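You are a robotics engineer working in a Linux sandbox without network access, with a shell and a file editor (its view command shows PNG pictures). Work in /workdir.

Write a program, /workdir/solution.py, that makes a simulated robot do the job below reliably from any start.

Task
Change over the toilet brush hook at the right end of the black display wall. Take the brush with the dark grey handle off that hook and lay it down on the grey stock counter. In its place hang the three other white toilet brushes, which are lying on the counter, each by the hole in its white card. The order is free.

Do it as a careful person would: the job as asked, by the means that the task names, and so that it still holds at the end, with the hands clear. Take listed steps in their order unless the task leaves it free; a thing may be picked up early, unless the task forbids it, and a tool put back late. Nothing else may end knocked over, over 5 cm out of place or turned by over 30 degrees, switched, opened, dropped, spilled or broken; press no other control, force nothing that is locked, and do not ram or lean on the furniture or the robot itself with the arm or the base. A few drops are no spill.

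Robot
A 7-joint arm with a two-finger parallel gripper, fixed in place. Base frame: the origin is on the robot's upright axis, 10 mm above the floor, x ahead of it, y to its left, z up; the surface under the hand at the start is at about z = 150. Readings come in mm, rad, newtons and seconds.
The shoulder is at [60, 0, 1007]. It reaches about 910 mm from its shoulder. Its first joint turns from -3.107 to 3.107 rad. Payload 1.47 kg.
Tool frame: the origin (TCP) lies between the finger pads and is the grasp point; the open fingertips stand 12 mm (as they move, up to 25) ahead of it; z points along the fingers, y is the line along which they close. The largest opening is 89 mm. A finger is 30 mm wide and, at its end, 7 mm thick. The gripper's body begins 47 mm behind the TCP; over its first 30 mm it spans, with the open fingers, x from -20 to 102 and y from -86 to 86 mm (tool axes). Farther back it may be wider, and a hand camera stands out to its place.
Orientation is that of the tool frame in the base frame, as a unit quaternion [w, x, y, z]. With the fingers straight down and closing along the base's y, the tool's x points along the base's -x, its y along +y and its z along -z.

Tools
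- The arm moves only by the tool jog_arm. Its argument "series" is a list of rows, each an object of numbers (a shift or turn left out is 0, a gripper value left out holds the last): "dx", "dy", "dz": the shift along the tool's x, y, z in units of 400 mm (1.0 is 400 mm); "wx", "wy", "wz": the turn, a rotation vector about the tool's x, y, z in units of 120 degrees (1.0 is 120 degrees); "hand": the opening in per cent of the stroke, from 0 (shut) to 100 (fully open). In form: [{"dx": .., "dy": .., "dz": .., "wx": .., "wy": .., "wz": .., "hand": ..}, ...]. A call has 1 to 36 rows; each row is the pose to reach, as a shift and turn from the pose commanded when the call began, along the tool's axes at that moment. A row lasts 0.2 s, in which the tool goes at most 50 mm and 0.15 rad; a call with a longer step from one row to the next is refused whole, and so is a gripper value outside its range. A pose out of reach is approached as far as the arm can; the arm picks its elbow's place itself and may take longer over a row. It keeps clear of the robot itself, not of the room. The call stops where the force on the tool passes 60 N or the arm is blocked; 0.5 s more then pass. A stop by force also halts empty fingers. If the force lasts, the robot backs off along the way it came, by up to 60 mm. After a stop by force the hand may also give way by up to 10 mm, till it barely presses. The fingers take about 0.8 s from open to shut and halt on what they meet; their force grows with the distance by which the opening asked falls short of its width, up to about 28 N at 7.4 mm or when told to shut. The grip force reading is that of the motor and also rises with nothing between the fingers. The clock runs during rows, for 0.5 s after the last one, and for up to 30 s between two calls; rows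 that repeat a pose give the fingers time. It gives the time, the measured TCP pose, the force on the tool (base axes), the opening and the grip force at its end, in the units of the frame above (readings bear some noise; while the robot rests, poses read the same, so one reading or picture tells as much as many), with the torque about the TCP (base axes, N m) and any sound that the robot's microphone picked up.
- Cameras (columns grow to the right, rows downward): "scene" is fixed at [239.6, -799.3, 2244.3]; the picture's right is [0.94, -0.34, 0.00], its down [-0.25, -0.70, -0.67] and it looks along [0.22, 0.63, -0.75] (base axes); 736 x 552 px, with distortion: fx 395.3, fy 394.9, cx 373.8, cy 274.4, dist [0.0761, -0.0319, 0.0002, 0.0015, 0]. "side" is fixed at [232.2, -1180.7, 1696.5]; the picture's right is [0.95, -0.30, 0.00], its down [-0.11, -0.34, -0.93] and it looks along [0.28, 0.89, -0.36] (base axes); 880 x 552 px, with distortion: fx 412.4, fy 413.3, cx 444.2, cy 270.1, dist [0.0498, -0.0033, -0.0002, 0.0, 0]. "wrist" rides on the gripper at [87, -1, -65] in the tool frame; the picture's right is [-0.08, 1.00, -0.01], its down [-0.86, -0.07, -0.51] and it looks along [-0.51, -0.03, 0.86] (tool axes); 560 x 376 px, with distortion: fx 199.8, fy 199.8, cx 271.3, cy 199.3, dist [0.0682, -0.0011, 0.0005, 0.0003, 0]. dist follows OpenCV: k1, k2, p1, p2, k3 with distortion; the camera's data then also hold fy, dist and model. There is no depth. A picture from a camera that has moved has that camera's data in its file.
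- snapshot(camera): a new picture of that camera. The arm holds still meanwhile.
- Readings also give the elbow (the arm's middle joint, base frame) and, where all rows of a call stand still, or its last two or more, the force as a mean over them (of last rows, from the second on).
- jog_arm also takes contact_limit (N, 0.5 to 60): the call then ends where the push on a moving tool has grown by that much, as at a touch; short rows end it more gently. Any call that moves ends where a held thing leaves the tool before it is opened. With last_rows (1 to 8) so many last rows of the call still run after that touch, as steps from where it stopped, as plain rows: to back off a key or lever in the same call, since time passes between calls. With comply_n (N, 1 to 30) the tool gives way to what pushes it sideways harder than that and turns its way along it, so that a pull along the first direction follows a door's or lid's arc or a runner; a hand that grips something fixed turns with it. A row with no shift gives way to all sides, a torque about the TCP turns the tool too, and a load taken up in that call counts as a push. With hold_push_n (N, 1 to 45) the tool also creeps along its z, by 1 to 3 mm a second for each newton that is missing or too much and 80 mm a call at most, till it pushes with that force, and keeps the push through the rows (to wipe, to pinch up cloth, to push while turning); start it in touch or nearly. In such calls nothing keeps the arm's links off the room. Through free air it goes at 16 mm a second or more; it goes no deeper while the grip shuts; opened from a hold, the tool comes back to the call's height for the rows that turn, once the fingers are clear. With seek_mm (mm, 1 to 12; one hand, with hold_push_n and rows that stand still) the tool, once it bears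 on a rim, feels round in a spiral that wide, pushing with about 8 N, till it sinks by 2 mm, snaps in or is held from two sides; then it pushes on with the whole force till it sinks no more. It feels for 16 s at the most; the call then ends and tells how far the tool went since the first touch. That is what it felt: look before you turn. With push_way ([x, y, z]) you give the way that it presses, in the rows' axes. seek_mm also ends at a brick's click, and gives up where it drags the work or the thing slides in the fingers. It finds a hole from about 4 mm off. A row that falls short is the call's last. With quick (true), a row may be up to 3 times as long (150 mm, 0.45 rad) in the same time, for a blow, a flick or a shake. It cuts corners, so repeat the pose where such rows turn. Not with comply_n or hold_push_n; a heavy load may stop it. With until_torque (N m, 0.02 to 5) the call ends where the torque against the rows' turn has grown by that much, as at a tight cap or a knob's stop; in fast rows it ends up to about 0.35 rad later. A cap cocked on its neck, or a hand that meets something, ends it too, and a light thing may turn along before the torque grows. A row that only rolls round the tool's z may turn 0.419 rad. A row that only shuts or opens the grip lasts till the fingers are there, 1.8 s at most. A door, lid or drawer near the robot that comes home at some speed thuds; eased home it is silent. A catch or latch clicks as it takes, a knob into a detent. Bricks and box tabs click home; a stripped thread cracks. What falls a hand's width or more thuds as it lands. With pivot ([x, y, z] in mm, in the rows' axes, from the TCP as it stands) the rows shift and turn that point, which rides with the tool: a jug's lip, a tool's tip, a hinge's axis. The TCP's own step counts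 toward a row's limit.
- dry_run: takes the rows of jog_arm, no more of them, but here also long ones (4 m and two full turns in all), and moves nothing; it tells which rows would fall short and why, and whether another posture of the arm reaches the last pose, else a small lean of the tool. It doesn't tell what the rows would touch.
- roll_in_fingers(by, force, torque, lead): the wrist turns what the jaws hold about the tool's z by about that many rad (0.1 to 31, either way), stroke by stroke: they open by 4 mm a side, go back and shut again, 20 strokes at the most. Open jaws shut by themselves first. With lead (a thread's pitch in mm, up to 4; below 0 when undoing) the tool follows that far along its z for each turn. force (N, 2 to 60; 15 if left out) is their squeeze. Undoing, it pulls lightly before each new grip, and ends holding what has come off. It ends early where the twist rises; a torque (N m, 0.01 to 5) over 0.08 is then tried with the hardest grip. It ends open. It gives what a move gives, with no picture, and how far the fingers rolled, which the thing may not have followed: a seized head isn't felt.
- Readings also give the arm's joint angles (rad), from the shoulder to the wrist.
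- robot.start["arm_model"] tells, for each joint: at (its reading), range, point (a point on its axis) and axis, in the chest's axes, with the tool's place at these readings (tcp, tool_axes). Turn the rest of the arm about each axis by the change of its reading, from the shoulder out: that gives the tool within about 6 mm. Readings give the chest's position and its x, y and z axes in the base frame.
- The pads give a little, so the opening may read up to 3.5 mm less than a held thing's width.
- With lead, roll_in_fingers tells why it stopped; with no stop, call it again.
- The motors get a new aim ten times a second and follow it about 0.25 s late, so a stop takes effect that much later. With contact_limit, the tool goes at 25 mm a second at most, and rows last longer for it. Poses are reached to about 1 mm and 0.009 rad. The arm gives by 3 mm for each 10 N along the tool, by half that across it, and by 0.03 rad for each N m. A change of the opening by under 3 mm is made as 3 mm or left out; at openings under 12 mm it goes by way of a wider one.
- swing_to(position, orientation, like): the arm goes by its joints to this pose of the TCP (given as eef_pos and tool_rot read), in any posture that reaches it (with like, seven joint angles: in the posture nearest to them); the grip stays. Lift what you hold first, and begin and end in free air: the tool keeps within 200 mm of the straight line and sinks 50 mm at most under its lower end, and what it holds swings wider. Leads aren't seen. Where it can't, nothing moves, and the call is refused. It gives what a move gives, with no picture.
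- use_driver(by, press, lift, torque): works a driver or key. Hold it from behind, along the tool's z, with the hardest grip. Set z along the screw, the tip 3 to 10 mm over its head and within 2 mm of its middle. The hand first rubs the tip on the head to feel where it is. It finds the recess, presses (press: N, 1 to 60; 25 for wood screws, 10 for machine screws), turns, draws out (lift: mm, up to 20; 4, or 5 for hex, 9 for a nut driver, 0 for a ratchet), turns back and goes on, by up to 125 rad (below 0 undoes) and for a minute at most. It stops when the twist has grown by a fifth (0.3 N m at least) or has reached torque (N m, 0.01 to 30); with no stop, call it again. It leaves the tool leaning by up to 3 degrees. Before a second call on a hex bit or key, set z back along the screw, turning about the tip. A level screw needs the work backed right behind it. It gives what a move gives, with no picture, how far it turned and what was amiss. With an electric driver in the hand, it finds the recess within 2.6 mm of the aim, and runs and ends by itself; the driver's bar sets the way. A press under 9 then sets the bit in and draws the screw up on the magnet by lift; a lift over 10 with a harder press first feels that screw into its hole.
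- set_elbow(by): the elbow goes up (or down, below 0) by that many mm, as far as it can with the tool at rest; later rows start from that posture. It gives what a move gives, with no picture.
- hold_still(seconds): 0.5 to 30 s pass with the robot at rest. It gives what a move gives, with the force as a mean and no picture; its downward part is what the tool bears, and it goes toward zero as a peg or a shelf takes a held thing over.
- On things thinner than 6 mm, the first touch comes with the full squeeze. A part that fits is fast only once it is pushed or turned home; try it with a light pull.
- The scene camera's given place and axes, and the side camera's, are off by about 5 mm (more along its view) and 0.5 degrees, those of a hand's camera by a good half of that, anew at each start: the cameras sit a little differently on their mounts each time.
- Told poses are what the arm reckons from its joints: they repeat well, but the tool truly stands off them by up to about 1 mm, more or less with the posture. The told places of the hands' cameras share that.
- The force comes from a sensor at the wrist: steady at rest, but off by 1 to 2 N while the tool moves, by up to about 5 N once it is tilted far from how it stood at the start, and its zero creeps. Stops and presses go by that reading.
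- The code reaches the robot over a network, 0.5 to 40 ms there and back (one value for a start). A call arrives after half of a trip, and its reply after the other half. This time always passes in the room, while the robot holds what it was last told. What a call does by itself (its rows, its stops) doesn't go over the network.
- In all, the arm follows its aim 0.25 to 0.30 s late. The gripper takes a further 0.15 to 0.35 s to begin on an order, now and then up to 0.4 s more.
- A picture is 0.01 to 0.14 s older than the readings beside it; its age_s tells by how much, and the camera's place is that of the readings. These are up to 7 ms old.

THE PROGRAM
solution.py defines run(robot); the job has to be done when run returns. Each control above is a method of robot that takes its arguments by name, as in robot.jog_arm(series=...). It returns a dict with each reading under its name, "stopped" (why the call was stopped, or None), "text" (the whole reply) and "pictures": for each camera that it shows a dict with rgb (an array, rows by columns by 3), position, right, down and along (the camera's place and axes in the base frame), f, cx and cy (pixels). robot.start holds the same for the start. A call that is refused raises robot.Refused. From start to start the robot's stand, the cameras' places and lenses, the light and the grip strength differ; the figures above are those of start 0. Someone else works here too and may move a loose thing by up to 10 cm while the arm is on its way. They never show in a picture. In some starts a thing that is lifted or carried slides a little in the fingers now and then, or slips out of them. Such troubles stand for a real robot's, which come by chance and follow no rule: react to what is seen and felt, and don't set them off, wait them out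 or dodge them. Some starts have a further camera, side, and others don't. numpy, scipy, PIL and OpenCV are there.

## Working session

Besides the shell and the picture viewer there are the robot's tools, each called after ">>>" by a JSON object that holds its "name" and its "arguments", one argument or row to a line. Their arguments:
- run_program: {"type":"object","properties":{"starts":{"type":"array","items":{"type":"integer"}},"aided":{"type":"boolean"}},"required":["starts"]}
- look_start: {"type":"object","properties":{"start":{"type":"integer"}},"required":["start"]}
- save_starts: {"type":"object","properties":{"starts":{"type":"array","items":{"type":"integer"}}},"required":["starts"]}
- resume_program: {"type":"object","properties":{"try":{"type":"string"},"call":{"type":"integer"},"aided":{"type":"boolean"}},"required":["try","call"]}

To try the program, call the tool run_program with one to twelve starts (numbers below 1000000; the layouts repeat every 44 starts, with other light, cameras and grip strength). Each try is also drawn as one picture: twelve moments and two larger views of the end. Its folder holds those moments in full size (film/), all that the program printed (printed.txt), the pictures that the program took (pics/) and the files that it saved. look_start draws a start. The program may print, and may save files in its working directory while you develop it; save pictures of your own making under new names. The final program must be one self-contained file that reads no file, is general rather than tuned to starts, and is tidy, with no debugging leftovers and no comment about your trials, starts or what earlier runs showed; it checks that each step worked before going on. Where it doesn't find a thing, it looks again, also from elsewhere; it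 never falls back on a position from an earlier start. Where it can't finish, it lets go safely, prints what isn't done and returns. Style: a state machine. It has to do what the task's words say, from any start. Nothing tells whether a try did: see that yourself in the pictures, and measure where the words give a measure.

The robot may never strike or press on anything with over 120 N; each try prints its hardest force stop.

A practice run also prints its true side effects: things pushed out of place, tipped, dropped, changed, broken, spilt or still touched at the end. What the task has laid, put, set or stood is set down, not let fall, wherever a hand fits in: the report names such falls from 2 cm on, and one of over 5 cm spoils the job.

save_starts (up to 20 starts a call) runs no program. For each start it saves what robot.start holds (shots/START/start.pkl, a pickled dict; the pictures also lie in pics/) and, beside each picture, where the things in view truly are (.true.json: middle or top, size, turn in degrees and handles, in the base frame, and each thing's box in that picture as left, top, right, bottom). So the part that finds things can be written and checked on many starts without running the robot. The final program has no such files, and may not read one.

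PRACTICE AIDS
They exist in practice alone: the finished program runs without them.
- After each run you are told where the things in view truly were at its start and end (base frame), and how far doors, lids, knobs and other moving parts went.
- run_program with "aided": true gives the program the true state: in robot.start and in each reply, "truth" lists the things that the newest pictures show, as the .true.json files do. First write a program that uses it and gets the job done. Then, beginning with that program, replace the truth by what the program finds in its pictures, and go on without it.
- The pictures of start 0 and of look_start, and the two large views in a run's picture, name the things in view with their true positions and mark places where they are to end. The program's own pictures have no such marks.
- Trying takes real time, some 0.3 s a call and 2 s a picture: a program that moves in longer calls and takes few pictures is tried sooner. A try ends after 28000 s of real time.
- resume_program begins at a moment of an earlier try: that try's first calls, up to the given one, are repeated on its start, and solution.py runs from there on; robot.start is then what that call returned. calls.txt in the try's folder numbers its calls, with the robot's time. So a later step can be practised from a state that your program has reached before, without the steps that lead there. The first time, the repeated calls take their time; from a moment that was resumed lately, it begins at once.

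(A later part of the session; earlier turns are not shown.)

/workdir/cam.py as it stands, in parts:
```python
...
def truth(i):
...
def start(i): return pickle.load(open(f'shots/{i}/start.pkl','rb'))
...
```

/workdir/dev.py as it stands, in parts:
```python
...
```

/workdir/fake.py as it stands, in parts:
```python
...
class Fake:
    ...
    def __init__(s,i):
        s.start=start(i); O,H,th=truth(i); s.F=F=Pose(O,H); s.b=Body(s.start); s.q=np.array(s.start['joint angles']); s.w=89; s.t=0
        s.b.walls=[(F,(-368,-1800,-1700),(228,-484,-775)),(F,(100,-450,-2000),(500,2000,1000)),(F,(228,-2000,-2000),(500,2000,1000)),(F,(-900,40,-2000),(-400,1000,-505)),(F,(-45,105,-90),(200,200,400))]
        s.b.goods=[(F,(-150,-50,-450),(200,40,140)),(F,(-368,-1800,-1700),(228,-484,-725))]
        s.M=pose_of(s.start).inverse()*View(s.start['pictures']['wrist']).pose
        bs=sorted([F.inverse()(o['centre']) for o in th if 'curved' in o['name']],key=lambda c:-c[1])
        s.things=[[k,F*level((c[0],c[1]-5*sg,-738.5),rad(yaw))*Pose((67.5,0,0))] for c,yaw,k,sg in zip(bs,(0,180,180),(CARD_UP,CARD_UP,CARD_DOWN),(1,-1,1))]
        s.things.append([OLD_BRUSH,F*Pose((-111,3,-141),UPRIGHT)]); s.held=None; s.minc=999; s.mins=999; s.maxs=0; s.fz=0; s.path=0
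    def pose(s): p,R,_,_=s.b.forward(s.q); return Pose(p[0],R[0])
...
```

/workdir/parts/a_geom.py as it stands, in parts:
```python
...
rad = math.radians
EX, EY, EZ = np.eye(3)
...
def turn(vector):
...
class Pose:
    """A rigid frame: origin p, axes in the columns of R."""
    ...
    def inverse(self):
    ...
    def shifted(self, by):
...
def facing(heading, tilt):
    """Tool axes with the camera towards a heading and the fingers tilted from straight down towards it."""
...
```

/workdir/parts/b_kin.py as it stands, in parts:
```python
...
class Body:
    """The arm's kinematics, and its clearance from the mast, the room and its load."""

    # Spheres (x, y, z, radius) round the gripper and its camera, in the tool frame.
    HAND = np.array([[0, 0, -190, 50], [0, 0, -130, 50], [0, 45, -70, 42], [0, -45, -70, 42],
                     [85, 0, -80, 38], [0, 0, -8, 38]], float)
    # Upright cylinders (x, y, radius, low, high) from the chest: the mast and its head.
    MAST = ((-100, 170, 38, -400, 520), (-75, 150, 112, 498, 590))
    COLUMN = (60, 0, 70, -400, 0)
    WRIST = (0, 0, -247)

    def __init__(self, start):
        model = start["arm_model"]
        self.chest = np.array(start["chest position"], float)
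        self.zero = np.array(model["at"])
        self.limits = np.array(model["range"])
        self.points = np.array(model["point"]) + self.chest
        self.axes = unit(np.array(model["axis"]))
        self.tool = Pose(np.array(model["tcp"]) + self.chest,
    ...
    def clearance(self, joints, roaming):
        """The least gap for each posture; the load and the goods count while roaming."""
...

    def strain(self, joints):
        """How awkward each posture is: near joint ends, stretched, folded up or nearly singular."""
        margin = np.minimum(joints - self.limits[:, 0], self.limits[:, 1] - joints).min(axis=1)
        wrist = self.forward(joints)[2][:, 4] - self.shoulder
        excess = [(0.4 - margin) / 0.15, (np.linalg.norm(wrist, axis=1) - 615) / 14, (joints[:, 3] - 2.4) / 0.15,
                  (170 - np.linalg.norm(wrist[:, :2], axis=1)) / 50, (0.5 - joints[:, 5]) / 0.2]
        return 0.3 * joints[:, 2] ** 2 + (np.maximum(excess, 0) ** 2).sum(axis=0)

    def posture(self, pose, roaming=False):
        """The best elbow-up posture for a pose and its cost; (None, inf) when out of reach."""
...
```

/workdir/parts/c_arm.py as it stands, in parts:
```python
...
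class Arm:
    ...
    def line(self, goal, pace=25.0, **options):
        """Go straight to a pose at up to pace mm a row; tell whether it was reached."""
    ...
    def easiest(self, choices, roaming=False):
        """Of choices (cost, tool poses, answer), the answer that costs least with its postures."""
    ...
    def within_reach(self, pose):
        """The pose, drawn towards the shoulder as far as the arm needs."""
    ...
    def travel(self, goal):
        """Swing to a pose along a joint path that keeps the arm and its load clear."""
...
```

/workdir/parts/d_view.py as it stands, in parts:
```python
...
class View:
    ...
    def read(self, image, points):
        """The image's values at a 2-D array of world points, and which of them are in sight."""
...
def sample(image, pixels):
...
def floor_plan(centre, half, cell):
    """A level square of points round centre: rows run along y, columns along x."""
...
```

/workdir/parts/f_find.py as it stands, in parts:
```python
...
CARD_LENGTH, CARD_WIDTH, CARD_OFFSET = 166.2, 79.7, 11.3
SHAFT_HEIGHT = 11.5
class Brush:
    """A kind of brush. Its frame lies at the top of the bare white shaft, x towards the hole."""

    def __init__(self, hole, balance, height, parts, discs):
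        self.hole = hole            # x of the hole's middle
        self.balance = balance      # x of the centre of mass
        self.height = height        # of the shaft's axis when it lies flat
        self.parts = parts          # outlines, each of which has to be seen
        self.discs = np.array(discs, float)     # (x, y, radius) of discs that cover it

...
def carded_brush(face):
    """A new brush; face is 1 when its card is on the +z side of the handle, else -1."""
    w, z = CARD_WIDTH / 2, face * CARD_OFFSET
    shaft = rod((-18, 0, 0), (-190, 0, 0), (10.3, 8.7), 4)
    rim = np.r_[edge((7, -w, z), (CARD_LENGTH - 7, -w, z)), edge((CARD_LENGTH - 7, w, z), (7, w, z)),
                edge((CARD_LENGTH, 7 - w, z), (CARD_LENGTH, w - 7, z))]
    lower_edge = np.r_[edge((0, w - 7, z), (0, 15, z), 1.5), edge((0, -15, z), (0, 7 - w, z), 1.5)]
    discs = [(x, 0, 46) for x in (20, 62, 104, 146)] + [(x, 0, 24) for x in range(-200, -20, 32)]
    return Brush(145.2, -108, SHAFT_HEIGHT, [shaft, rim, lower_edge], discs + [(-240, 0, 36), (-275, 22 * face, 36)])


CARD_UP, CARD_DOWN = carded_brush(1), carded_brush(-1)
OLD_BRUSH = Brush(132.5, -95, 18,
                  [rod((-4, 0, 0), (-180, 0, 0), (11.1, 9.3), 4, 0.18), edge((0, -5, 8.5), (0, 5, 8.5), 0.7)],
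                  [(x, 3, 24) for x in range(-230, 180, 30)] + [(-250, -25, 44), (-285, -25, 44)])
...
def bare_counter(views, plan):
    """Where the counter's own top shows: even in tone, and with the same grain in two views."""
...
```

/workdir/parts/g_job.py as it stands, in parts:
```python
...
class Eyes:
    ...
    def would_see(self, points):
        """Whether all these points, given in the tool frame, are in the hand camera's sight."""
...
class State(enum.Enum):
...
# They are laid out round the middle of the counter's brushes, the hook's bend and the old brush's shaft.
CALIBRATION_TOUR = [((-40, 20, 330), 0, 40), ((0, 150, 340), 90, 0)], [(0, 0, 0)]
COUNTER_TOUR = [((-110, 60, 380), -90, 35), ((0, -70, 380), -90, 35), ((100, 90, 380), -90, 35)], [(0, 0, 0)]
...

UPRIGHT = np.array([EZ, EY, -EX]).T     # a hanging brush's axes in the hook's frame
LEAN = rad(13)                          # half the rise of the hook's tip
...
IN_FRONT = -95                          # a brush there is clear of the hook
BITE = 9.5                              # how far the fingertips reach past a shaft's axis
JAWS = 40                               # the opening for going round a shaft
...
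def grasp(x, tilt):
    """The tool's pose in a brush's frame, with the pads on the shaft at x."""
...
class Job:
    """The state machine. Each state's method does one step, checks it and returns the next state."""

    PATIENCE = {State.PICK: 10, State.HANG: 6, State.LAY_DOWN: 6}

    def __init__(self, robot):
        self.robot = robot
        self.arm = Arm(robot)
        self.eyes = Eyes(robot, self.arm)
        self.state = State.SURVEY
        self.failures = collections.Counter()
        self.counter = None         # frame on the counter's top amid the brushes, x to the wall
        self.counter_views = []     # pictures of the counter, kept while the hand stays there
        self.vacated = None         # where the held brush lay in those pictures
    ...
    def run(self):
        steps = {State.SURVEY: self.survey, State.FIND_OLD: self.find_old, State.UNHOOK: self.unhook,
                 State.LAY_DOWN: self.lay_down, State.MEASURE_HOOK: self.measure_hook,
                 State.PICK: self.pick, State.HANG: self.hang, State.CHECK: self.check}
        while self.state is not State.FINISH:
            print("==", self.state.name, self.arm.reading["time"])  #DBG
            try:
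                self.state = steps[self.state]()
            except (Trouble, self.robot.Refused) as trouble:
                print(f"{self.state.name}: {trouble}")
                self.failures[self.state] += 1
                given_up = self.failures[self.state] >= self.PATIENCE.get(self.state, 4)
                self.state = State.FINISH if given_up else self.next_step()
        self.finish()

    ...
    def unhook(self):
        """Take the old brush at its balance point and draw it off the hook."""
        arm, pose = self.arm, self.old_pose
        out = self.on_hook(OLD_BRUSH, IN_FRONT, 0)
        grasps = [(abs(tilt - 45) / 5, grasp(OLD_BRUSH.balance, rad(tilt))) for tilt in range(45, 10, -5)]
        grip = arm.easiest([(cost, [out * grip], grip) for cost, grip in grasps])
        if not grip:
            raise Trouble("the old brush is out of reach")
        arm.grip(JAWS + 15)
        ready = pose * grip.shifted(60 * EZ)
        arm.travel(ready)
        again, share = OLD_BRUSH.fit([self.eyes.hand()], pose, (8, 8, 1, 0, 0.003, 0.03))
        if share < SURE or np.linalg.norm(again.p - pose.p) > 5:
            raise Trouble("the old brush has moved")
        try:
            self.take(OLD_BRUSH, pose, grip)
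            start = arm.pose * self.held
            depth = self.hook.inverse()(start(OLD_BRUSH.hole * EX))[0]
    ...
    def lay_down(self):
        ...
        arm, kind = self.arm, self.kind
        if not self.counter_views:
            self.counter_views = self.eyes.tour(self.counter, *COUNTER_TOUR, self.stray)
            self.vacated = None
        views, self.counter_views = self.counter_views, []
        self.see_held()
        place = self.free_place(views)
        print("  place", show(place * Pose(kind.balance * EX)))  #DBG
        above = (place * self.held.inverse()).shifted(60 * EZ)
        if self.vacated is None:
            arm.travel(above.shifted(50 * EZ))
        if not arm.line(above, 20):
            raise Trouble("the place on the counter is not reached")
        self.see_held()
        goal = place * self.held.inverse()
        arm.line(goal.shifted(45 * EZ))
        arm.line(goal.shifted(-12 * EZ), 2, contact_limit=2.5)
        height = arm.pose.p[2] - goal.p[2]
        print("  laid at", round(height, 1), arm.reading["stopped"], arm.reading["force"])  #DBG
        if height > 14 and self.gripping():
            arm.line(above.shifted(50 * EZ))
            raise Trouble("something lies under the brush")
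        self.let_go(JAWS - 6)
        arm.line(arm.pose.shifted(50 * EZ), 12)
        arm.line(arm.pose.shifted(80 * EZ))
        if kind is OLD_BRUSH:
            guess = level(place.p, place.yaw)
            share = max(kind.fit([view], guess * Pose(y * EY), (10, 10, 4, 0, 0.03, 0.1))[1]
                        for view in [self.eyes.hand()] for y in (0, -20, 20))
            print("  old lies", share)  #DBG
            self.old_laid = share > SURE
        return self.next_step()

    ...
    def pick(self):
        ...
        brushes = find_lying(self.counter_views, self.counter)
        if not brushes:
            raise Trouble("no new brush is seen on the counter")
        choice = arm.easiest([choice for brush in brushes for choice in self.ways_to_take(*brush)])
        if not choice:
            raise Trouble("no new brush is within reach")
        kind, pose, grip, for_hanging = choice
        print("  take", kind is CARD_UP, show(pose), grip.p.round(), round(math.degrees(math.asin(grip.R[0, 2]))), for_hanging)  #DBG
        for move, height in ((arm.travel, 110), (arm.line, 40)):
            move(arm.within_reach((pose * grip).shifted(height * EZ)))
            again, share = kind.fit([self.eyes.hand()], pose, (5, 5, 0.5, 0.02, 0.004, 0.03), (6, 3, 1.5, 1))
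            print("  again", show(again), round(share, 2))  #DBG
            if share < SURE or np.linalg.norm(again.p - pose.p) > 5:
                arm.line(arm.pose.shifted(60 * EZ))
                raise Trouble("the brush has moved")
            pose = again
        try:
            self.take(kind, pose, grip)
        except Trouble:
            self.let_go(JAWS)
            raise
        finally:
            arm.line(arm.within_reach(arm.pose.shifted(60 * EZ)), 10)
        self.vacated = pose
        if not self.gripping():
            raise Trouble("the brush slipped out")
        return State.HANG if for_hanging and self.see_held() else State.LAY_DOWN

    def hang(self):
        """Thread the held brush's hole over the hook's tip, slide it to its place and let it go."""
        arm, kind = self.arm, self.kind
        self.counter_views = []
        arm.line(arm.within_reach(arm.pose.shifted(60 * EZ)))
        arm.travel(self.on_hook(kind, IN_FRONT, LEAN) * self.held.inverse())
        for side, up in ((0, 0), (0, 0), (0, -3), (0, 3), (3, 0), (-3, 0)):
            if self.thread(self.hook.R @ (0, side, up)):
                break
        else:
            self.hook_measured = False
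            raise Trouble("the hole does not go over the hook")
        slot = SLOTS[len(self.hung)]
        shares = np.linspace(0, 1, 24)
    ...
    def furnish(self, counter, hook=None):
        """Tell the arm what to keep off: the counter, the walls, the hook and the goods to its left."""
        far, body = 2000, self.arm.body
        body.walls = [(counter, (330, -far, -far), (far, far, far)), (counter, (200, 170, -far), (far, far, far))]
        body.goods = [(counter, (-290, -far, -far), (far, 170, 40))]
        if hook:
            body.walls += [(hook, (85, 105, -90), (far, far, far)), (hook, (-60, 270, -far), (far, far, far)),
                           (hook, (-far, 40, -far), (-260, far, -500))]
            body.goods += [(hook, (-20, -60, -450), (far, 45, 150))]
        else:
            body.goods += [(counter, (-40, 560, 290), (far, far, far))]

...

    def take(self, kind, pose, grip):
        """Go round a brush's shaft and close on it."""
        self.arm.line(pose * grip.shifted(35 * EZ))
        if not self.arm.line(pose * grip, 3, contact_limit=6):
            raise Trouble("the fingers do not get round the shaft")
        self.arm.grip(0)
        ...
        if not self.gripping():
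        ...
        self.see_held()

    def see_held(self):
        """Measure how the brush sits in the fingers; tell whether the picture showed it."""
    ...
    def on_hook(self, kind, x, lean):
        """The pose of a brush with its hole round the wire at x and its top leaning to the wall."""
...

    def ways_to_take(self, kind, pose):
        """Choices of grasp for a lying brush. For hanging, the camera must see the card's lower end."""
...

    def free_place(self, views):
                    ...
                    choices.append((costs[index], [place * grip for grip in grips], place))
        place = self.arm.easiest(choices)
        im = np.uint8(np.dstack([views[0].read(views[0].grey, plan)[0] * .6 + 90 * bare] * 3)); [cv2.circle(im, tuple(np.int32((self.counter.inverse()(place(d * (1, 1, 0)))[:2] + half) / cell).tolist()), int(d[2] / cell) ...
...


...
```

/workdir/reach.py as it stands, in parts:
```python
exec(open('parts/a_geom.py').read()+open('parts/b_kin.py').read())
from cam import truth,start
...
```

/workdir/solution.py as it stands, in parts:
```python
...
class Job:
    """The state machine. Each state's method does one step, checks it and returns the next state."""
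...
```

```bash
cd /workdir; kill -- -$(cat /tmp/bash_jobs.1000/baa4ebb66a2e/pid); cat /tmp/a.txt; grep -vE "swing [0-9]|pic |held|lower|hole at|again|without" /tmp/fk/log16.txt | cut -c1-150
```

```text
#28 hung 0 swing 34 jog 93 strain 0.1 calls 19 pics 17 path 21 vias 0 cpu 6 
== SURVEY 0.0
  stop changed [  0. -70. 380.] (array([0., 0., 0.]), 0, 10)
  stop changed [100.  90. 380.] (array([0., 0., 0.]), 20, 0)
  stop changed [  0. 150. 340.] (array([-90.,  -0.,  -0.]), 0, -10)
counter [-114.2 -637.1 -750. ] [ 0.  0. -0.]
== FIND_OLD 6
hanging [('[-111.    3. -141.] [0. 0. 0.]', 1)]
  stop changed [-150.  -72.   34.] (array([0., 0., 0.]), 0, -20)
VIA 1 lack 0 off 0.79 [64. 37.]
  stop changed [-135. -120.  -22.] (array([ -0., -20.,  -0.]), 0, -10)
  stop changed [-150.  -80.  -80.] (array([-50.,  -0.,  -0.]), 0, 0)
  stop changed [-200.  -20.  -30.] (array([-20.,  -0.,  -0.]), 0, 0)
old [-111.    3. -141.] [0. 0. 0.] 1 eye [-111.     3.    -4.5] [ 0.  0. -0.] hook [-133.     0.    -3.7] [0. 0. 0.] 1
== UNHOOK 20
VIA 1 lack 0 off 0.09 [44.  4.]
!swing clearance 7 UNHOOK
  grip 19 [0, 0, 2.5] 0
  depth 21.999999999999886 [-111.    3. -141.] [-0.  0.  0.]
== LAY_DOWN 27
VIA 1 lack 0 off 0.38 [ 31. 100.]
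  stop changed [  0. -70. 380.] (array([0., 0., 0.]), 0, 10)
  stop changed [100.  90. 380.] (array([0., 0., 0.]), 20, 0)
  place [-104.2 -837.1 -732. ] [-20.   0.  -5.]
VIA 1 lack 0 off 0.26 [41. 42.]
  laid at -0.2 None [0, 0, 4.5]
  old lies 1
== MEASURE_HOOK 39
  stop changed [-150.  -72.   34.] (array([0., 0., 0.]), 0, -20)
VIA 1 lack 1 off 0.53 [92. 37.]
  stop changed [-135. -120.  -22.] (array([ -0., -20.,  -0.]), 0, -10)
  stop changed [-150.  -80.  -80.] (array([-50.,  -0.,  -0.]), 0, 0)
hook [-133.     0.    -3.7] [0. 0. 0.] 1
== PICK 45
  stop changed [  0. -70. 380.] (array([0., 0., 0.]), 0, 10)
  stop changed [100.  90. 380.] (array([0., 0., 0.]), 20, 0)
  take True [  17.5 -557.5 -738.5] [0. 0. 0.] [-113.    0.   19.] 35 True
  grip 19 [0, 0, 8.5] 0
== HANG 56
VIA 1 lack 0 off 1.34 [ 6. 29.]
!swing clearance 19 HANG
  slid None [0, 0, 12.0] [-18.   -0.   -3.8] [-0.  0.  0.]
== PICK 76
VIA 1 lack 0 off 0.26 [ 49. 100.]
  stop changed [  0. -70. 380.] (array([0., 0., 0.]), 0, 10)
  stop changed [100.  90. 380.] (array([0., 0., 0.]), 20, 0)
  take True [-245.2 -625.9 -738.5] [  0.   0. 180.] [-90.   0.  18.] 15 True
  grip 19 [0, 0, 6.0] 0
== HANG 87
VIA 1 lack 0 off 1.11 [45. 29.]
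  slid None [0, 0, 9.5] [-58.    0.   -3.7] [-0.  0.  0.]
== PICK 103
VIA 1 lack -1 off 0.21 [ 63. 100.]
  stop changed [  0. -70. 380.] (array([0., 0., 0.]), 0, 10)
  stop changed [100.  90. 380.] (array([0., 0., 0.]), 20, 0)
  take False [-184.9 -728.  -738.5] [  0.   0. 180.] [-105.    0.   19.] -25 False
  grip 19 [0, 0, 6.0] 0
== LAY_DOWN 114
LAY_DOWN: there is no room on the counter
== LAY_DOWN 114
VIA 1 lack 0 off 0.22 [-15.  39.]
!swing clearance 0 LAY_DOWN
  stop changed [ -2.12 -57.89 388.76] (array([0., 0., 0.]), 10, 0)
  stop changed [107.19  91.36 389.46] (array([-20.,  -0.,  -0.]), 20, 0)
  place [-144.2 -547.1 -738.5] [ 0.  0. -0.]
LAY_DOWN: a pose is out of reach
== LAY_DOWN 118
  stop changed [-97.62  50.68 352.6 ] (array([0., 0., 0.]), 0, -10)
  stop changed [ 25.74 -69.71 365.32] (array([ 0.,  0., 20.]), 20, 0)
  stop changed [116.7  100.42 400.89] (array([-20.,  -0.,  -0.]), 20, 10)
  place [-144.2 -547.1 -738.5] [ 0.  0. -0.]
LAY_DOWN: a pose is out of reach
== LAY_DOWN 121
  stop changed [-99.38  24.48 354.24] (array([0., 0., 0.]), 0, -10)
  stop changed [ 26.6  -44.65 416.85] (array([0., 0., 0.]), 20, 10)
  stop changed [ 99.78  71.59 360.25] (array([ 0.,  0., 20.]), 20, 0)
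  place [-144.2 -547.1 -738.5] [ 0.  0. -0.]
LAY_DOWN: a pose is out of reach
== LAY_DOWN 124
  stop changed [ 19.4  -85.38 375.58] (array([0., 0., 0.]), 20, 0)
  stop changed [102.29 110.79 404.1 ] (array([-20.,  -0.,  -0.]), 10, 10)
  place [-144.2 -547.1 -738.5] [ 0.  0. -0.]
LAY_DOWN: a pose is out of reach
== LAY_DOWN 127
  stop changed [  6.29 -45.82 350.95] (array([0., 0., 0.]), 10, -10)
  stop changed [134.12  66.28 384.55] (array([-50.,  -0.,  -0.]), 20, 0)
  place [-144.2 -547.1 -738.5] [ 0.  0. -0.]
LAY_DOWN: a pose is out of reach
```

```bash
cd /workdir; grep -vE "swing [0-9]|pic |held|lower|hole at|again|without" /tmp/fk/log28.txt | cut -c1-150 | head -20; cat > t12.py <<'E'
exec(open('dev.py').read())
# how well do candidate stops suit all layouts?
S=[]
for i in range(44):
    O,H,th=truth(i); s=start(i); F=Pose(O,H)
    class R: start=s
    j=Job(R); C=F*Pose((-115,-637,-750)); S.append((i,j,F,C))
def rate(frame,stop,subject,hook=True):
    place,h,t=stop; cs=[];vis=[];q5=[]
    for i,j,F,C in S:
        K=F*Pose((-133,0,-3.7)); j.furnish(C,K if hook else None); fr={'C':C,'K':K,'S':F*Pose((-111,3,-141))}[frame]
        Rm=fr.R@facing(rad(h),rad(t)); P=Pose(fr(place)-Rm@j.eyes.mount,Rm); q,c=j.arm.body.posture(P,True); cs.append(c); q5.append(q[4] if q is not None else 0)
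        vis.append(j.eyes.would_see(P.inverse()(fr(subject))))
    cs=np.array(cs); print(frame,stop,'med',np.median(cs).round(1),'bad',np.where(cs>4.5)[0].tolist(),'unseen',44-sum(vis),'q5',np.round([min(q5),max(q5)],1))
if __name__=='__main__':
  for st in WALL_TOUR[0]+[((-10,220,500),75,130),((-100,280,450),65,135),((-190,200,500),55,130),((-10,150,520),75,125),((-120,220,520),65,125)]: rate('C',st,[(4,640,530),(4,640,700)],False)
  for st in HOOK_TOUR[0]+[((-150,-72,34),5,95),((-150,-72,34),-5,100),((-150,-72,34),-10,115),((-145,-130,-22),5,110),((-145,-130,-22),5,120),((-180,-95,-95),0,125),((-180,-95,-95),-5,130)]: rate('K',st,HOOK_TOUR[1])
  for st in SHAFT_TOUR[0]+[((-220,-20,-30),0,120)]: rate('S',st,SHAFT_TOUR[1])
  for st in COUNTER_TOUR[0]+CALIBRATION_TOUR[0]+[((-30,-60,380),-80,42),((70,90,370),-70,35),((-70,150,330),90,-5)]: rate('C',st,[(0,0,0)])
E
timeout 500 python3 t12.py
```

```text
== SURVEY 0.0
  stop changed [100.  90. 380.] (array([0., 0., 0.]), 20, 0)
counter [-108.8 -638.  -750. ] [0. 0. 0.]
== FIND_OLD 6
  stop changed [-190.  230.  480.] (array([0., 0., 0.]), 20, -20)
hanging []
FIND_OLD: the brush with the dark grey handle is not seen
== FIND_OLD 10
  stop changed [-184.35  226.67  469.05] (array([0., 0., 0.]), 20, -20)
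hanging []
FIND_OLD: the brush with the dark grey handle is not seen
== FIND_OLD 13
  stop changed [-198.53  234.29  469.31] (array([0., 0., 0.]), 20, -20)
hanging []
FIND_OLD: the brush with the dark grey handle is not seen
== FIND_OLD 16
  stop changed [-223.28  256.61  502.97] (array([0., 0., 0.]), 20, -20)
hanging []
FIND_OLD: the brush with the dark grey handle is not seen
C ((-10, 220, 470), 75, 125) med 0.0 bad [] unseen 0 q5 [2.  2.1]
C ((-80, 310, 400), 65, 130) med 0.5 bad [21] unseen 0 q5 [1.6 2.2]
C ((-190, 230, 480), 50, 125) med 1.3 bad [21] unseen 0 q5 [1.7 2.4]
C ((-10, 220, 500), 75, 130) med 0.0 bad [] unseen 0 q5 [2.1 2.2]
C ((-100, 280, 450), 65, 135) med 0.2 bad [] unseen 0 q5 [1.7 2.3]
C ((-190, 200, 500), 55, 130) med 0.4 bad [] unseen 0 q5 [1.5 2.5]
C ((-10, 150, 520), 75, 125) med 0.0 bad [] unseen 0 q5 [2.1 2.2]
C ((-120, 220, 520), 65, 125) med 0.0 bad [] unseen 0 q5 [1.8 2.6]
K ((-150, -72, 34), 5, 108) med 5.5 bad [0, 1, 2, 3, 4, 5, 6, 7, 8, 9, 10, 11, 12, 13, 15, 16, 17, 18, 19, 20, 21, 23, 24, 25, 26, 27, 28, 29, 30, 31, 32, 33, 35, 36, 37, 38, 39, 40, 41, 42, 43] unseen 0 q5 [-2.4 -0.3]
K ((-135, -120, -22), 10, 115) med 4.8 bad [0, 2, 3, 4, 5, 6, 9, 10, 12, 13, 16, 18, 19, 20, 21, 23, 26, 30, 31, 32, 33, 35, 36, 38, 39, 42] unseen 2 q5 [-2.5  0. ]
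K ((-150, -80, -80), 5, 125) med 10.7 bad [0, 1, 2, 3, 4, 5, 6, 7, 8, 9, 10, 11, 12, 13, 14, 15, 16, 17, 18, 19, 20, 21, 22, 23, 24, 25, 26, 27, 28, 29, 30, 31, 32, 33, 34, 35, 36, 37, 38, 39, 40, 41, 42, 43] unseen 3 q5 [-2.6 -2.2]
K ((-150, -72, 34), 5, 95) med 1.7 bad [4, 6, 10, 21, 24, 31, 37, 38] unseen 0 q5 [-1.8 -0.8]
K ((-150, -72, 34), -5, 100) med 2.4 bad [4, 6, 21, 24, 31, 37, 38] unseen 0 q5 [-2.5 -0.7]
K ((-150, -72, 34), -10, 115) med 5.1 bad [2, 3, 4, 5, 6, 7, 8, 9, 10, 12, 13, 16, 17, 18, 19, 20, 21, 23, 25, 26, 30, 31, 32, 33, 35, 38, 39, 42] unseen 5 q5 [-2.4 -1.7]
K ((-145, -130, -22), 5, 110) med 0.7 bad [4, 6, 10, 21, 24, 38] unseen 11 q5 [-2.2  0. ]
K ((-145, -130, -22), 5, 120) med 1.1 bad [4, 38] unseen 4 q5 [-2.5  0. ]
K ((-180, -95, -95), 0, 125) med 0.8 bad [] unseen 3 q5 [-2.6 -2.2]
K ((-180, -95, -95), -5, 130) med 0.5 bad [] unseen 0 q5 [-2.6 -2.3]
S ((-170, -150, -20), 10, 115) med 0.2 bad [4, 21, 38] unseen 0 q5 [-2.6  0. ]
S ((-200, -20, -30), 0, 120) med 1.7 bad [] unseen 0 q5 [-2.5 -2.1]
S ((-220, -20, -30), 0, 120) med 0.0 bad [6] unseen 0 q5 [-2.5 -1.9]
C ((-110, 60, 380), -90, 35) med 0.0 bad [] unseen 0 q5 [-1. -0.]
C ((0, -70, 380), -90, 35) med 0.0 bad [] unseen 0 q5 [-0.6 -0.1]
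C ((100, 90, 380), -90, 35) med 4.8 bad [2, 3, 4, 5, 8, 9, 10, 12, 13, 16, 17, 18, 19, 20, 21, 22, 26, 27, 29, 30, 31, 32, 33, 35, 38, 39, 42] unseen 0 q5 [-0.6  0. ]
C ((-40, 20, 330), 0, 40) med 0.0 bad [] unseen 0 q5 [0.6 1. ]
C ((0, 150, 340), 90, 0) med 0.7 bad [5, 16, 18, 19, 22, 26, 27, 29, 32, 35, 36] unseen 0 q5 [-0.  0.]
C ((-30, -60, 380), -80, 42) med 0.0 bad [] unseen 0 q5 [-0.7 -0.4]
C ((70, 90, 370), -70, 35) med 0.0 bad [] unseen 0 q5 [-0.6 -0.5]
C ((-70, 150, 330), 90, -5) med 0.0 bad [] unseen 0 q5 [-0.1 -0.1]
```

```bash
cd /workdir; python3 - <<'E'
s=open('parts/g_job.py').read()
s=s.replace('''[(hook, (-20, -60, -450), (far, 45, 150))]''','''[(hook, (-20, -10, -10), (far, 10, 150)), (hook, (8, -45, -450), (far, 45, 0))]''')
a=s.index('CALIBRATION_TOUR ='); b=s.index('UPRIGHT =')
s=s[:a]+'''CALIBRATION_TOUR = [((-40, 20, 330), 0, 40), ((-70, 150, 330), 90, -5)], [(0, 0, 0)]
COUNTER_TOUR = [((-110, 60, 380), -90, 35), ((-20, -70, 380), -80, 38), ((70, 100, 370), -70, 35)], [(0, 0, 0)]
WALL_TOUR = ([((0, 210, 510), 75, 130), ((-100, 270, 470), 65, 133), ((-190, 190, 510), 60, 130)],
             [(0, 640, 500), (0, 640, 730)])
HOOK_TOUR = ([((-160, -76, 25), 0, 105), ((-145, -128, -22), 10, 118), ((-175, -92, -95), 0, 128)],
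             [(-25, 3, 15), (40, 0, -5)])
SHAFT_TOUR = [((-170, -150, -30), 10, 120), ((-210, -20, -40), 0, 125)], [(0, 0, 15), (0, 0, -60)]

'''+s[b:]
open('parts/g_job.py','w').write(s)
E
cat > t13.py <<'E'
from t12 import *
for st in HOOK_TOUR[0]+[((-160,-76,25),h,t) for h in (-10,5,25,50) for t in (95,115,130)]: rate('K',st,HOOK_TOUR[1])
for st in WALL_TOUR[0]: rate('C',st,WALL_TOUR[1],False)
for st in SHAFT_TOUR[0]: rate('S',st,SHAFT_TOUR[1])
E
timeout 500 python3 t13.py
```

```text
K ((-160, -76, 25), 0, 105) med 0.0 bad [4, 6, 21, 31, 37, 38] unseen 0 q5 [-2.5 -0.4]
K ((-145, -128, -22), 10, 118) med 0.1 bad [4, 21, 38] unseen 0 q5 [-2.5  0. ]
K ((-175, -92, -95), 0, 128) med 0.0 bad [] unseen 0 q5 [-2.6 -2.3]
K ((-160, -76, 25), -10, 95) med 0.1 bad [4, 6, 10, 21, 24, 31, 37, 38] unseen 0 q5 [-2.5  0.8]
K ((-160, -76, 25), -10, 115) med 0.0 bad [4, 6, 21, 31, 38] unseen 0 q5 [-2.5 -1.7]
K ((-160, -76, 25), -10, 130) med 0.0 bad [6] unseen 44 q5 [-2.5 -2.1]
K ((-160, -76, 25), 5, 95) med 0.2 bad [4, 6, 10, 21, 24, 31, 37, 38] unseen 0 q5 [-2.1 -0.8]
K ((-160, -76, 25), 5, 115) med 0.2 bad [4, 6, 21, 31, 38] unseen 0 q5 [-2.5 -1.7]
K ((-160, -76, 25), 5, 130) med 1.0 bad [] unseen 44 q5 [-2.5 -2.1]
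K ((-160, -76, 25), 25, 95) med 0.2 bad [4, 6, 21, 31, 37, 38] unseen 0 q5 [-1.6  1.4]
K ((-160, -76, 25), 25, 115) med 1.4 bad [0, 4, 6, 16, 19, 21, 23, 26, 42] unseen 0 q5 [-2.4  2.2]
K ((-160, -76, 25), 25, 130) med 4.6 bad [2, 5, 6, 7, 11, 12, 14, 15, 16, 18, 19, 20, 22, 26, 27, 29, 30, 31, 32, 35, 36, 39, 42] unseen 0 q5 [-2.8  2.9]
K ((-160, -76, 25), 50, 95) med 0.3 bad [4, 10, 21, 38] unseen 0 q5 [-1.4  1. ]
K ((-160, -76, 25), 50, 115) med 0.2 bad [6, 8, 9, 10, 11, 13, 14, 15, 17, 24, 37, 38] unseen 0 q5 [-2.2  2.3]
K ((-160, -76, 25), 50, 130) med 0.8 bad [4, 6, 10, 21, 24, 28, 31, 38] unseen 44 q5 [-2.6  2.7]
C ((0, 210, 510), 75, 130) med 0.0 bad [] unseen 0 q5 [2.1 2.2]
C ((-100, 270, 470), 65, 133) med 0.1 bad [] unseen 0 q5 [1.7 2.4]
C ((-190, 190, 510), 60, 130) med 0.1 bad [] unseen 0 q5 [1.8 2.6]
S ((-170, -150, -30), 10, 120) med 0.1 bad [4, 21] unseen 3 q5 [-2.8 -2.3]
S ((-210, -20, -40), 0, 125) med 0.0 bad [] unseen 0 q5 [-2.6 -2. ]
```

```bash
cd /workdir; python3 - <<'E'
s=open('parts/g_job.py').read()
s=s.replace('((-170, -150, -30), 10, 120)','((-170, -140, -30), 12, 120)')
a=s.index('    def ways_to_take('); b=s.index('        place = self.arm.easiest(choices)')
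s=s[:a]+'''    def grips_for_hanging(self, kind):
        """Grasps, each with a cost, that leave the card's lower end in the camera's sight."""
        corners = [(20, y, kind.face * CARD_OFFSET) for y in (-45, 45)]
        grips = [(abs(tilt - 35) / 10 + shift / 10, grasp(kind.balance + shift, rad(tilt)))
                 for tilt in range(20, 41, 5) for shift in (0, 8, 16)]
        return [(cost, grip) for cost, grip in grips if self.eyes.would_see(grip.inverse()(corners))]

    def ways_to_take(self, kind, pose):
        """Choices of grasp for a lying brush; those that only serve to move it come last."""
        for cost, grip in self.grips_for_hanging(kind):
            yield cost, [pose * grip, self.on_hook(kind, IN_FRONT, LEAN) * grip], (kind, pose, grip, True)
        for tilt, shift in itertools.product(range(-35, 21, 5), (0, 12)):
            grip = grasp(kind.balance + shift, rad(tilt))
            yield 20 + abs(tilt - 10) / 10 + shift / 10, [pose * grip], (kind, pose, grip, False)

    def free_place(self, views):
        """The pose on the counter at which the held brush has room and is within easy reach."""
        kind, cell, half = self.kind, 1.5, 480
        plan = self.counter(floor_plan(np.zeros(3), half, cell))
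        bare = bare_counter(views, plan)
        if self.vacated:
            for middle, radius in zip(self.vacated(kind.discs * (1, 1, 0)), kind.discs[:, 2]):
                bare |= np.linalg.norm((plan - middle)[..., :2], axis=2) < radius + 12
        room = np.float32(ndimage.distance_transform_edt(bare) - ndimage.distance_transform_edt(~bare)) * cell
        now = self.held.inverse()
        if kind is OLD_BRUSH:
            ways = [((roll / 12) ** 2, roll, [now]) for roll in (0, -10, 10, -20, 20)]
        else:
            later = self.grips_for_hanging(kind)
            later = [min(later, key=lambda way: way[0]), later[0], (15, grasp(kind.balance, 0))]
            ways = [(cost, 0, [now, grip]) for cost, grip in later]
        spots = floor_plan(kind.height * EZ, half - 100, 10).reshape(-1, 3)
        choices = []
        for (cost, roll, grips), yaw in itertools.product(ways, range(0, 360, 5)):
            turned = Pose(R=turn(rad(yaw) * EZ) @ turn(rad(roll) * EX)) * Pose(-kind.balance * EX)
            discs = spots[:, None, :2] + turned(kind.discs * (1, 1, 0))[:, :2]
            gaps = (sample(room, (discs + half) / cell) - kind.discs[:, 2]).min(axis=1)
            stretch = np.max([self.arm.body.stretch(self.counter * turned * grip, spots @ self.counter.R.T)
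                              for grip in grips], axis=0)
            costs = cost + (np.maximum(0, 25 - gaps) / 8) ** 2 + (np.maximum(0, stretch - 590) / 30) ** 2
            costs[(gaps < -10) | (stretch > 643)] = math.inf
            if costs.min() < math.inf:
                place = self.counter * turned.shifted(spots[costs.argmin()])
                choices.append((costs.min(), [place * grip for grip in grips], place))
'''+s[b:]
a=s.index('        above = (place * self.held.inverse())'); b=s.index('        arm.line(goal.shifted(-12 * EZ)')
s=s[:a]+'''        above = arm.within_reach((place * self.held.inverse()).shifted(HOVER * EZ))
        arm.travel(above)
        self.see_held()
        goal = place * self.held.inverse()
        arm.line(arm.within_reach(goal.shifted(50 * EZ)))
'''+s[b:]
s=s.replace('''            arm.line(above.shifted(50 * EZ))
''','''            arm.line(above)
''').replace('''        arm.line(arm.pose.shifted(50 * EZ), 12)
        arm.line(arm.pose.shifted(80 * EZ))
''','''        self.rise()
''').replace('''            arm.line(arm.within_reach(arm.pose.shifted(60 * EZ)), 10)
''','''            self.rise()
''').replace('''        arm.line(arm.within_reach(arm.pose.shifted(60 * EZ)))
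''','').replace('''                arm.line(arm.pose.shifted(60 * EZ))
''','''                self.rise()
''').replace('(arm.travel, 110)','(arm.travel, HOVER)').replace('grip.shifted(60 * EZ)','grip.shifted(80 * EZ)')
s=s.replace('''    def take(self, kind''','''    def rise(self):
        """Go straight up from the counter."""
        for height, pace in ((35, 8), (HOVER - 35, 20)):
            self.arm.line(self.arm.within_reach(self.arm.pose.shifted(height * EZ)), pace)

    def take(self, kind''').replace('''BITE = 9.5 ''','''HOVER = 120                             # a brush this far above the counter is clear of the things on it
BITE = 9.5 ''')
s=s.replace('''        while self.state is not State.FINISH:
''','''        for _ in range(self.MOST_STEPS):
            if self.state is State.FINISH:
                break
''').replace('''State.LAY_DOWN: 6}
''','''State.LAY_DOWN: 6}
    MOST_STEPS = 50
''')
open('parts/g_job.py','w').write(s)
s=open('parts/b_kin.py').read()
s=s.replace('''    def strain(self, joints):''','''    def stretch(self, pose, shifts):
        """The least distance from the shoulder to the wrist, for a pose moved by each of many shifts."""
        local = (pose(self.WRIST) + shifts - self.shoulder) @ pose.R
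        return np.hypot(np.hypot(local[:, 0], local[:, 1]) - self.WRIST_OFFSET, local[:, 2])

    def strain(self, joints):''').replace('''    WRIST = (0, 0, -247)
''','''    WRIST, WRIST_OFFSET = (0, 0, -247), 76      # the wrist lies that far beside this point of the tool
''')
open('parts/b_kin.py','w').write(s)
s=open('parts/f_find.py').read()
s=s.replace('def __init__(self, hole, balance, height, parts, discs):\n','def __init__(self, hole, balance, height, parts, discs, face=0):\n        self.face = face            # 1 with a wide card on the +z side of the handle, -1 on the other\n')
s=s.replace('''    return Brush(145.2, -108, SHAFT_HEIGHT, [shaft, rim, lower_edge], discs + [(-240, 0, 36), (-275, 22 * face, 36)])''','''    discs += [(-240, 0, 36), (-275, 22 * face, 36)]
    return Brush(145.2, -108, SHAFT_HEIGHT, [shaft, rim, lower_edge], discs, face)''').replace('''    """A new brush; face is 1 when its card is on the +z side of the handle, else -1."""
''','')
open('parts/f_find.py','w').write(s)
E
export OMP_NUM_THREADS=1; timeout 400 python3 fake.py 28 21 4 > /tmp/a.txt 2>&1 & timeout 400 python3 fake.py 16 6 26; wait; cat /tmp/a.txt
```

```text
#16 hung 3 swing -4 jog 23 strain 4.1 calls 163 pics 74 path 67 vias 8 cpu 16 35 T 10 F 35 T -25  35 T
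     !swing clearance 18 FIND_OLD
     !swing clearance 19 HANG
     !swing clearance -4 HANG
     !swing clearance 18 PICK
     !swing clearance 12 HANG
     !swing clearance 3 HANG
#6 hung 0 swing 2 jog 15 strain 0.2 calls 452 pics 207 path 133 vias 29 cpu 93 10 F 10 F 10 F 10 F 10 F 10 F 10 F 10 F 10 F 10 F 10 F 10 F 10 F 10 F 10 F 10 F 10 F 10 F 10 F 10 F 10 F 10 F 10 F
     !swing clearance 2 FIND_OLD
     !swing clearance 10 FIND_OLD
     !swing clearance 3 LAY_DOWN
     !swing clearance 2 MEASURE_HOOK
     !swing clearance 7 MEASURE_HOOK
     !swing clearance 14 LAY_DOWN
#26 hung 3 swing -1 jog 23 strain 4.0 calls 160 pics 74 path 64 vias 12 cpu 17 40 T 10 F 40 T -15  35 T
     !swing clearance 18 HANG
     !swing clearance 2 HANG
     !swing clearance -1 HANG
     !swing clearance 3 HANG
#28 hung 3 swing 4 jog 24 strain 4.1 calls 125 pics 58 path 49 vias 9 cpu 12 40 T 40 T 20 T
     !swing clearance 18 FIND_OLD
     !swing clearance 12 FIND_OLD
     !swing clearance 8 HANG
     !swing clearance 14 HANG
     !swing clearance 4 HANG
#21 hung 0 swing 2 jog 23 strain 1.1 calls 502 pics 207 path 164 vias 78 cpu 121 10 F 10 F 10 F 10 F 10 F 10 F 10 F 10 F 10 F 10 F 10 F 10 F 10 F 10 F 10 F 10 F 10 F 10 F 10 F 10 F 10 F 10 F 10 F
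     !swing clearance 16 SURVEY
     !swing clearance 2 SURVEY
     !swing clearance 18 FIND_OLD
     !swing clearance 19 LAY_DOWN
     !swing clearance 16 MEASURE_HOOK
     !swing clearance 15 MEASURE_HOOK
     !swing clearance 16 LAY_DOWN
     !swing clearance 18 LAY_DOWN
#4 hung 0 swing 6 jog 23 strain 0.9 calls 475 pics 207 path 147 vias 54 cpu 101 10 F 10 F 10 F 10 F 10 F 10 F 10 F 10 F 10 F 10 F 10 F 10 F 10 F 10 F 10 F 10 F 10 F 10 F 10 F 10 F 10 F 10 F 10 F
     !swing clearance 6 FIND_OLD
     !swing clearance 18 FIND_OLD
     !swing clearance 15 FIND_OLD
     !swing clearance 14 MEASURE_HOOK
     !swing clearance 15 MEASURE_HOOK
     !swing clearance 18 MEASURE_HOOK
     !swing clearance 20 LAY_DOWN
```

```bash
cd /workdir; sed -i 's/s.b.goods=\[(F,(-150,-50,-450),(200,40,140)),/s.b.goods=[(F,(-153,-5,-10),(200,5,140)),(F,(-122,-45,-450),(200,40,0)),/' fake.py; cat > t13.py <<'E'
from t12 import *
for i,j,F,C in S:
    K=F*Pose((-133,0,-3.7)); j.furnish(C,K); j.hook=K; b=j.arm.body
    if b.posture(j.on_hook(CARD_UP,-95,LEAN)*grasp(-108,rad(35)))[1]<1: continue
    print(i,F.inverse()(b.shoulder).round(),'mast',F.inverse()(b.chest+(-100,170,0)).round())
    for x in (-95,-70,-42,20):
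        out=f'   x {x}'
        for tilt,yaw in (25,0),(35,0),(45,0),(35,10),(35,20):
            P=j.on_hook(CARD_UP,x,LEAN)*Pose(R=turn(rad(yaw)*EX))*grasp(-108,rad(tilt)); q,c=b.posture(P)
            out+=f' | t{tilt} y{yaw} c{c:.1f} cl{b.clearance(q[None],False)[0]:.0f} s{b.strain(q[None])[0]:.1f}'
        print(out)
E
timeout 500 python3 t13.py; python3 - <<'E'
import cv2,numpy as np,os
ims=[cv2.resize(cv2.imread(f'/workdir/shots/{i}/pics/'+[f for f in sorted(os.listdir(f'/workdir/shots/{i}/pics')) if f.endswith('scene.png')][0]),(736,552)) for i in (6,21)]
cv2.imwrite('/workdir/v/a.png',np.hstack(ims))
E
```

```text
4 [-462. -229. -657.] mast [-604.  -43. -657.]
   x -95 | t25 y0 c35.2 cl-44 s0.0 | t35 y0 c23.5 cl-28 s0.1 | t45 y0 c12.5 cl-6 s1.0 | t35 y10 c19.1 cl-19 s0.7 | t35 y20 c13.6 cl-4 s3.1
   x -70 | t25 y0 c18.8 cl-20 s0.1 | t35 y0 c10.9 cl-4 s0.1 | t45 y0 c4.6 cl17 s1.1 | t35 y10 c7.9 cl6 s1.1 | t35 y20 c6.2 cl20 s3.4
   x -42 | t25 y0 c6.5 cl7 s0.1 | t35 y0 c2.6 cl22 s0.1 | t45 y0 c1.0 cl41 s0.9 | t35 y10 c1.8 cl34 s1.2 | t35 y20 c3.2 cl47 s3.2
   x 20 | t25 y0 c0.1 cl64 s0.1 | t35 y0 c0.1 cl73 s0.1 | t45 y0 c0.1 cl56 s0.1 | t35 y10 c0.7 cl95 s0.7 | t35 y20 c1.6 cl100 s1.6
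6 [-586. -296. -652.] mast [-563.  -63. -652.]
   x -95 | t25 y0 c50.3 cl-61 s0.4 | t35 y0 c71.9 cl-82 s0.1 | t45 y0 c57.0 cl-68 s0.0 | t35 y10 c41.9 cl-52 s0.0 | t35 y20 c39.4 cl-49 s0.0
   x -70 | t25 y0 c57.4 cl-69 s0.0 | t35 y0 c48.6 cl-60 s0.0 | t45 y0 c35.7 cl-38 s5.2 | t35 y10 c25.3 cl-30 s0.0 | t35 y20 c21.6 cl-25 s0.0
   x -42 | t25 y0 c33.5 cl-42 s0.0 | t35 y0 c27.5 cl-34 s0.0 | t45 y0 c17.5 cl-14 s2.1 | t35 y10 c12.7 cl-8 s0.0 | t35 y20 c7.9 cl3 s0.0
   x 20 | t25 y0 c3.3 cl18 s0.0 | t35 y0 c1.6 cl27 s0.2 | t45 y0 c0.3 cl39 s0.1 | t35 y10 c0.1 cl42 s0.0 | t35 y20 c0.0 cl56 s0.0
21 [-454. -254. -660.] mast [-623.  -93. -660.]
   x -95 | t25 y0 c24.3 cl-29 s0.0 | t35 y0 c14.5 cl1 s5.8 | t45 y0 c5.4 cl24 s3.5 | t35 y10 c8.6 cl1 s0.2 | t35 y20 c6.5 cl11 s1.3
   x -70 | t25 y0 c11.0 cl-5 s0.0 | t35 y0 c5.4 cl10 s0.0 | t45 y0 c1.2 cl31 s0.3 | t35 y10 c2.0 cl25 s0.3 | t35 y20 c2.0 cl35 s1.6
   x -42 | t25 y0 c2.3 cl23 s0.0 | t35 y0 c0.3 cl37 s0.0 | t45 y0 c0.1 cl48 s0.1 | t35 y10 c0.3 cl47 s0.3 | t35 y20 c1.7 cl63 s1.7
   x 20 | t25 y0 c0.0 cl79 s0.0 | t35 y0 c0.0 cl90 s0.0 | t45 y0 c0.0 cl65 s0.0 | t35 y10 c0.2 cl100 s0.2 | t35 y20 c0.9 cl100 s0.9
24 [-500. -211. -657.] mast [-668.  -50. -657.]
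   x -95 | t25 y0 c3.6 cl18 s0.2 | t35 y0 c1.1 cl34 s0.6 | t45 y0 c1.1 cl37 s0.8 | t35 y10 c2.2 cl45 s2.2 | t35 y20 c4.9 cl57 s4.9
   x -70 | t25 y0 c0.4 cl42 s0.3 | t35 y0 c0.5 cl51 s0.5 | t45 y0 c0.7 cl51 s0.7 | t35 y10 c2.2 cl70 s2.2 | t35 y20 c4.3 cl82 s4.3
   x -42 | t25 y0 c0.4 cl69 s0.4 | t35 y0 c0.4 cl77 s0.4 | t45 y0 c0.4 cl56 s0.4 | t35 y10 c1.8 cl98 s1.8 | t35 y20 c3.1 cl100 s3.1
   x 20 | t25 y0 c0.1 cl100 s0.1 | t35 y0 c0.1 cl100 s0.1 | t45 y0 c0.0 cl66 s0.0 | t35 y10 c0.5 cl100 s0.5 | t35 y20 c0.7 cl100 s0.7
31 [-590. -317. -651.] mast [-603.  -84. -651.]
   x -95 | t25 y0 c43.9 cl-54 s0.0 | t35 y0 c35.8 cl-45 s0.0 | t45 y0 c23.5 cl-23 s2.7 | t35 y10 c22.3 cl-26 s0.0 | t35 y20 c13.4 cl-10 s0.0
   x -70 | t25 y0 c25.0 cl-30 s0.0 | t35 y0 c19.4 cl-21 s0.0 | t45 y0 c10.4 cl-1 s1.0 | t35 y10 c10.5 cl-4 s0.0 | t35 y20 c4.0 cl15 s0.0
   x -42 | t25 y0 c10.0 cl-2 s0.0 | t35 y0 c6.6 cl9 s1.0 | t45 y0 c2.1 cl24 s0.1 | t35 y10 c2.4 cl28 s1.0 | t35 y20 c0.0 cl42 s0.0
   x 20 | t25 y0 c0.0 cl49 s0.0 | t35 y0 c0.0 cl51 s0.0 | t45 y0 c0.0 cl43 s0.0 | t35 y10 c0.0 cl55 s0.0 | t35 y20 c0.0 cl73 s0.0
37 [-492. -295. -655.] mast [-646. -120. -655.]
   x -95 | t25 y0 c9.3 cl-1 s0.0 | t35 y0 c4.3 cl20 s1.5 | t45 y0 c0.2 cl40 s0.1 | t35 y10 c3.0 cl19 s0.0 | t35 y20 c0.3 cl40 s0.2
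   x -70 | t25 y0 c2.3 cl22 s0.0 | t35 y0 c0.6 cl34 s0.0 | t45 y0 c0.0 cl46 s0.0 | t35 y10 c0.0 cl43 s0.0 | t35 y20 c0.2 cl64 s0.2
   x -42 | t25 y0 c0.0 cl48 s0.0 | t35 y0 c0.0 cl57 s0.0 | t45 y0 c0.0 cl71 s0.0 | t35 y10 c0.0 cl65 s0.0 | t35 y20 c0.1 cl91 s0.1
   x 20 | t25 y0 c0.0 cl88 s0.0 | t35 y0 c0.0 cl97 s0.0 | t45 y0 c0.0 cl73 s0.0 | t35 y10 c0.0 cl100 s0.0 | t35 y20 c0.0 cl100 s0.0
38 [-468. -245. -646.] mast [-613.  -62. -646.]
   x -95 | t25 y0 c32.5 cl-40 s0.0 | t35 y0 c22.0 cl-25 s0.0 | t45 y0 c10.1 cl10 s4.8 | t35 y10 c12.4 cl-7 s0.4 | t35 y20 c11.0 cl0 s2.1
   x -70 | t25 y0 c16.5 cl-16 s0.0 | t35 y0 c9.5 cl-1 s0.0 | t45 y0 c3.8 cl19 s0.8 | t35 y10 c4.1 cl17 s0.6 | t35 y20 c4.3 cl25 s2.5
   x -42 | t25 y0 c5.0 cl12 s0.0 | t35 y0 c1.7 cl25 s0.0 | t45 y0 c0.7 cl36 s0.3 | t35 y10 c0.7 cl43 s0.7 | t35 y20 c2.2 cl53 s2.2
   x 20 | t25 y0 c0.0 cl70 s0.0 | t35 y0 c0.0 cl78 s0.0 | t45 y0 c0.1 cl59 s0.1 | t35 y10 c0.3 cl57 s0.3 | t35 y20 c0.9 cl100 s0.9
```

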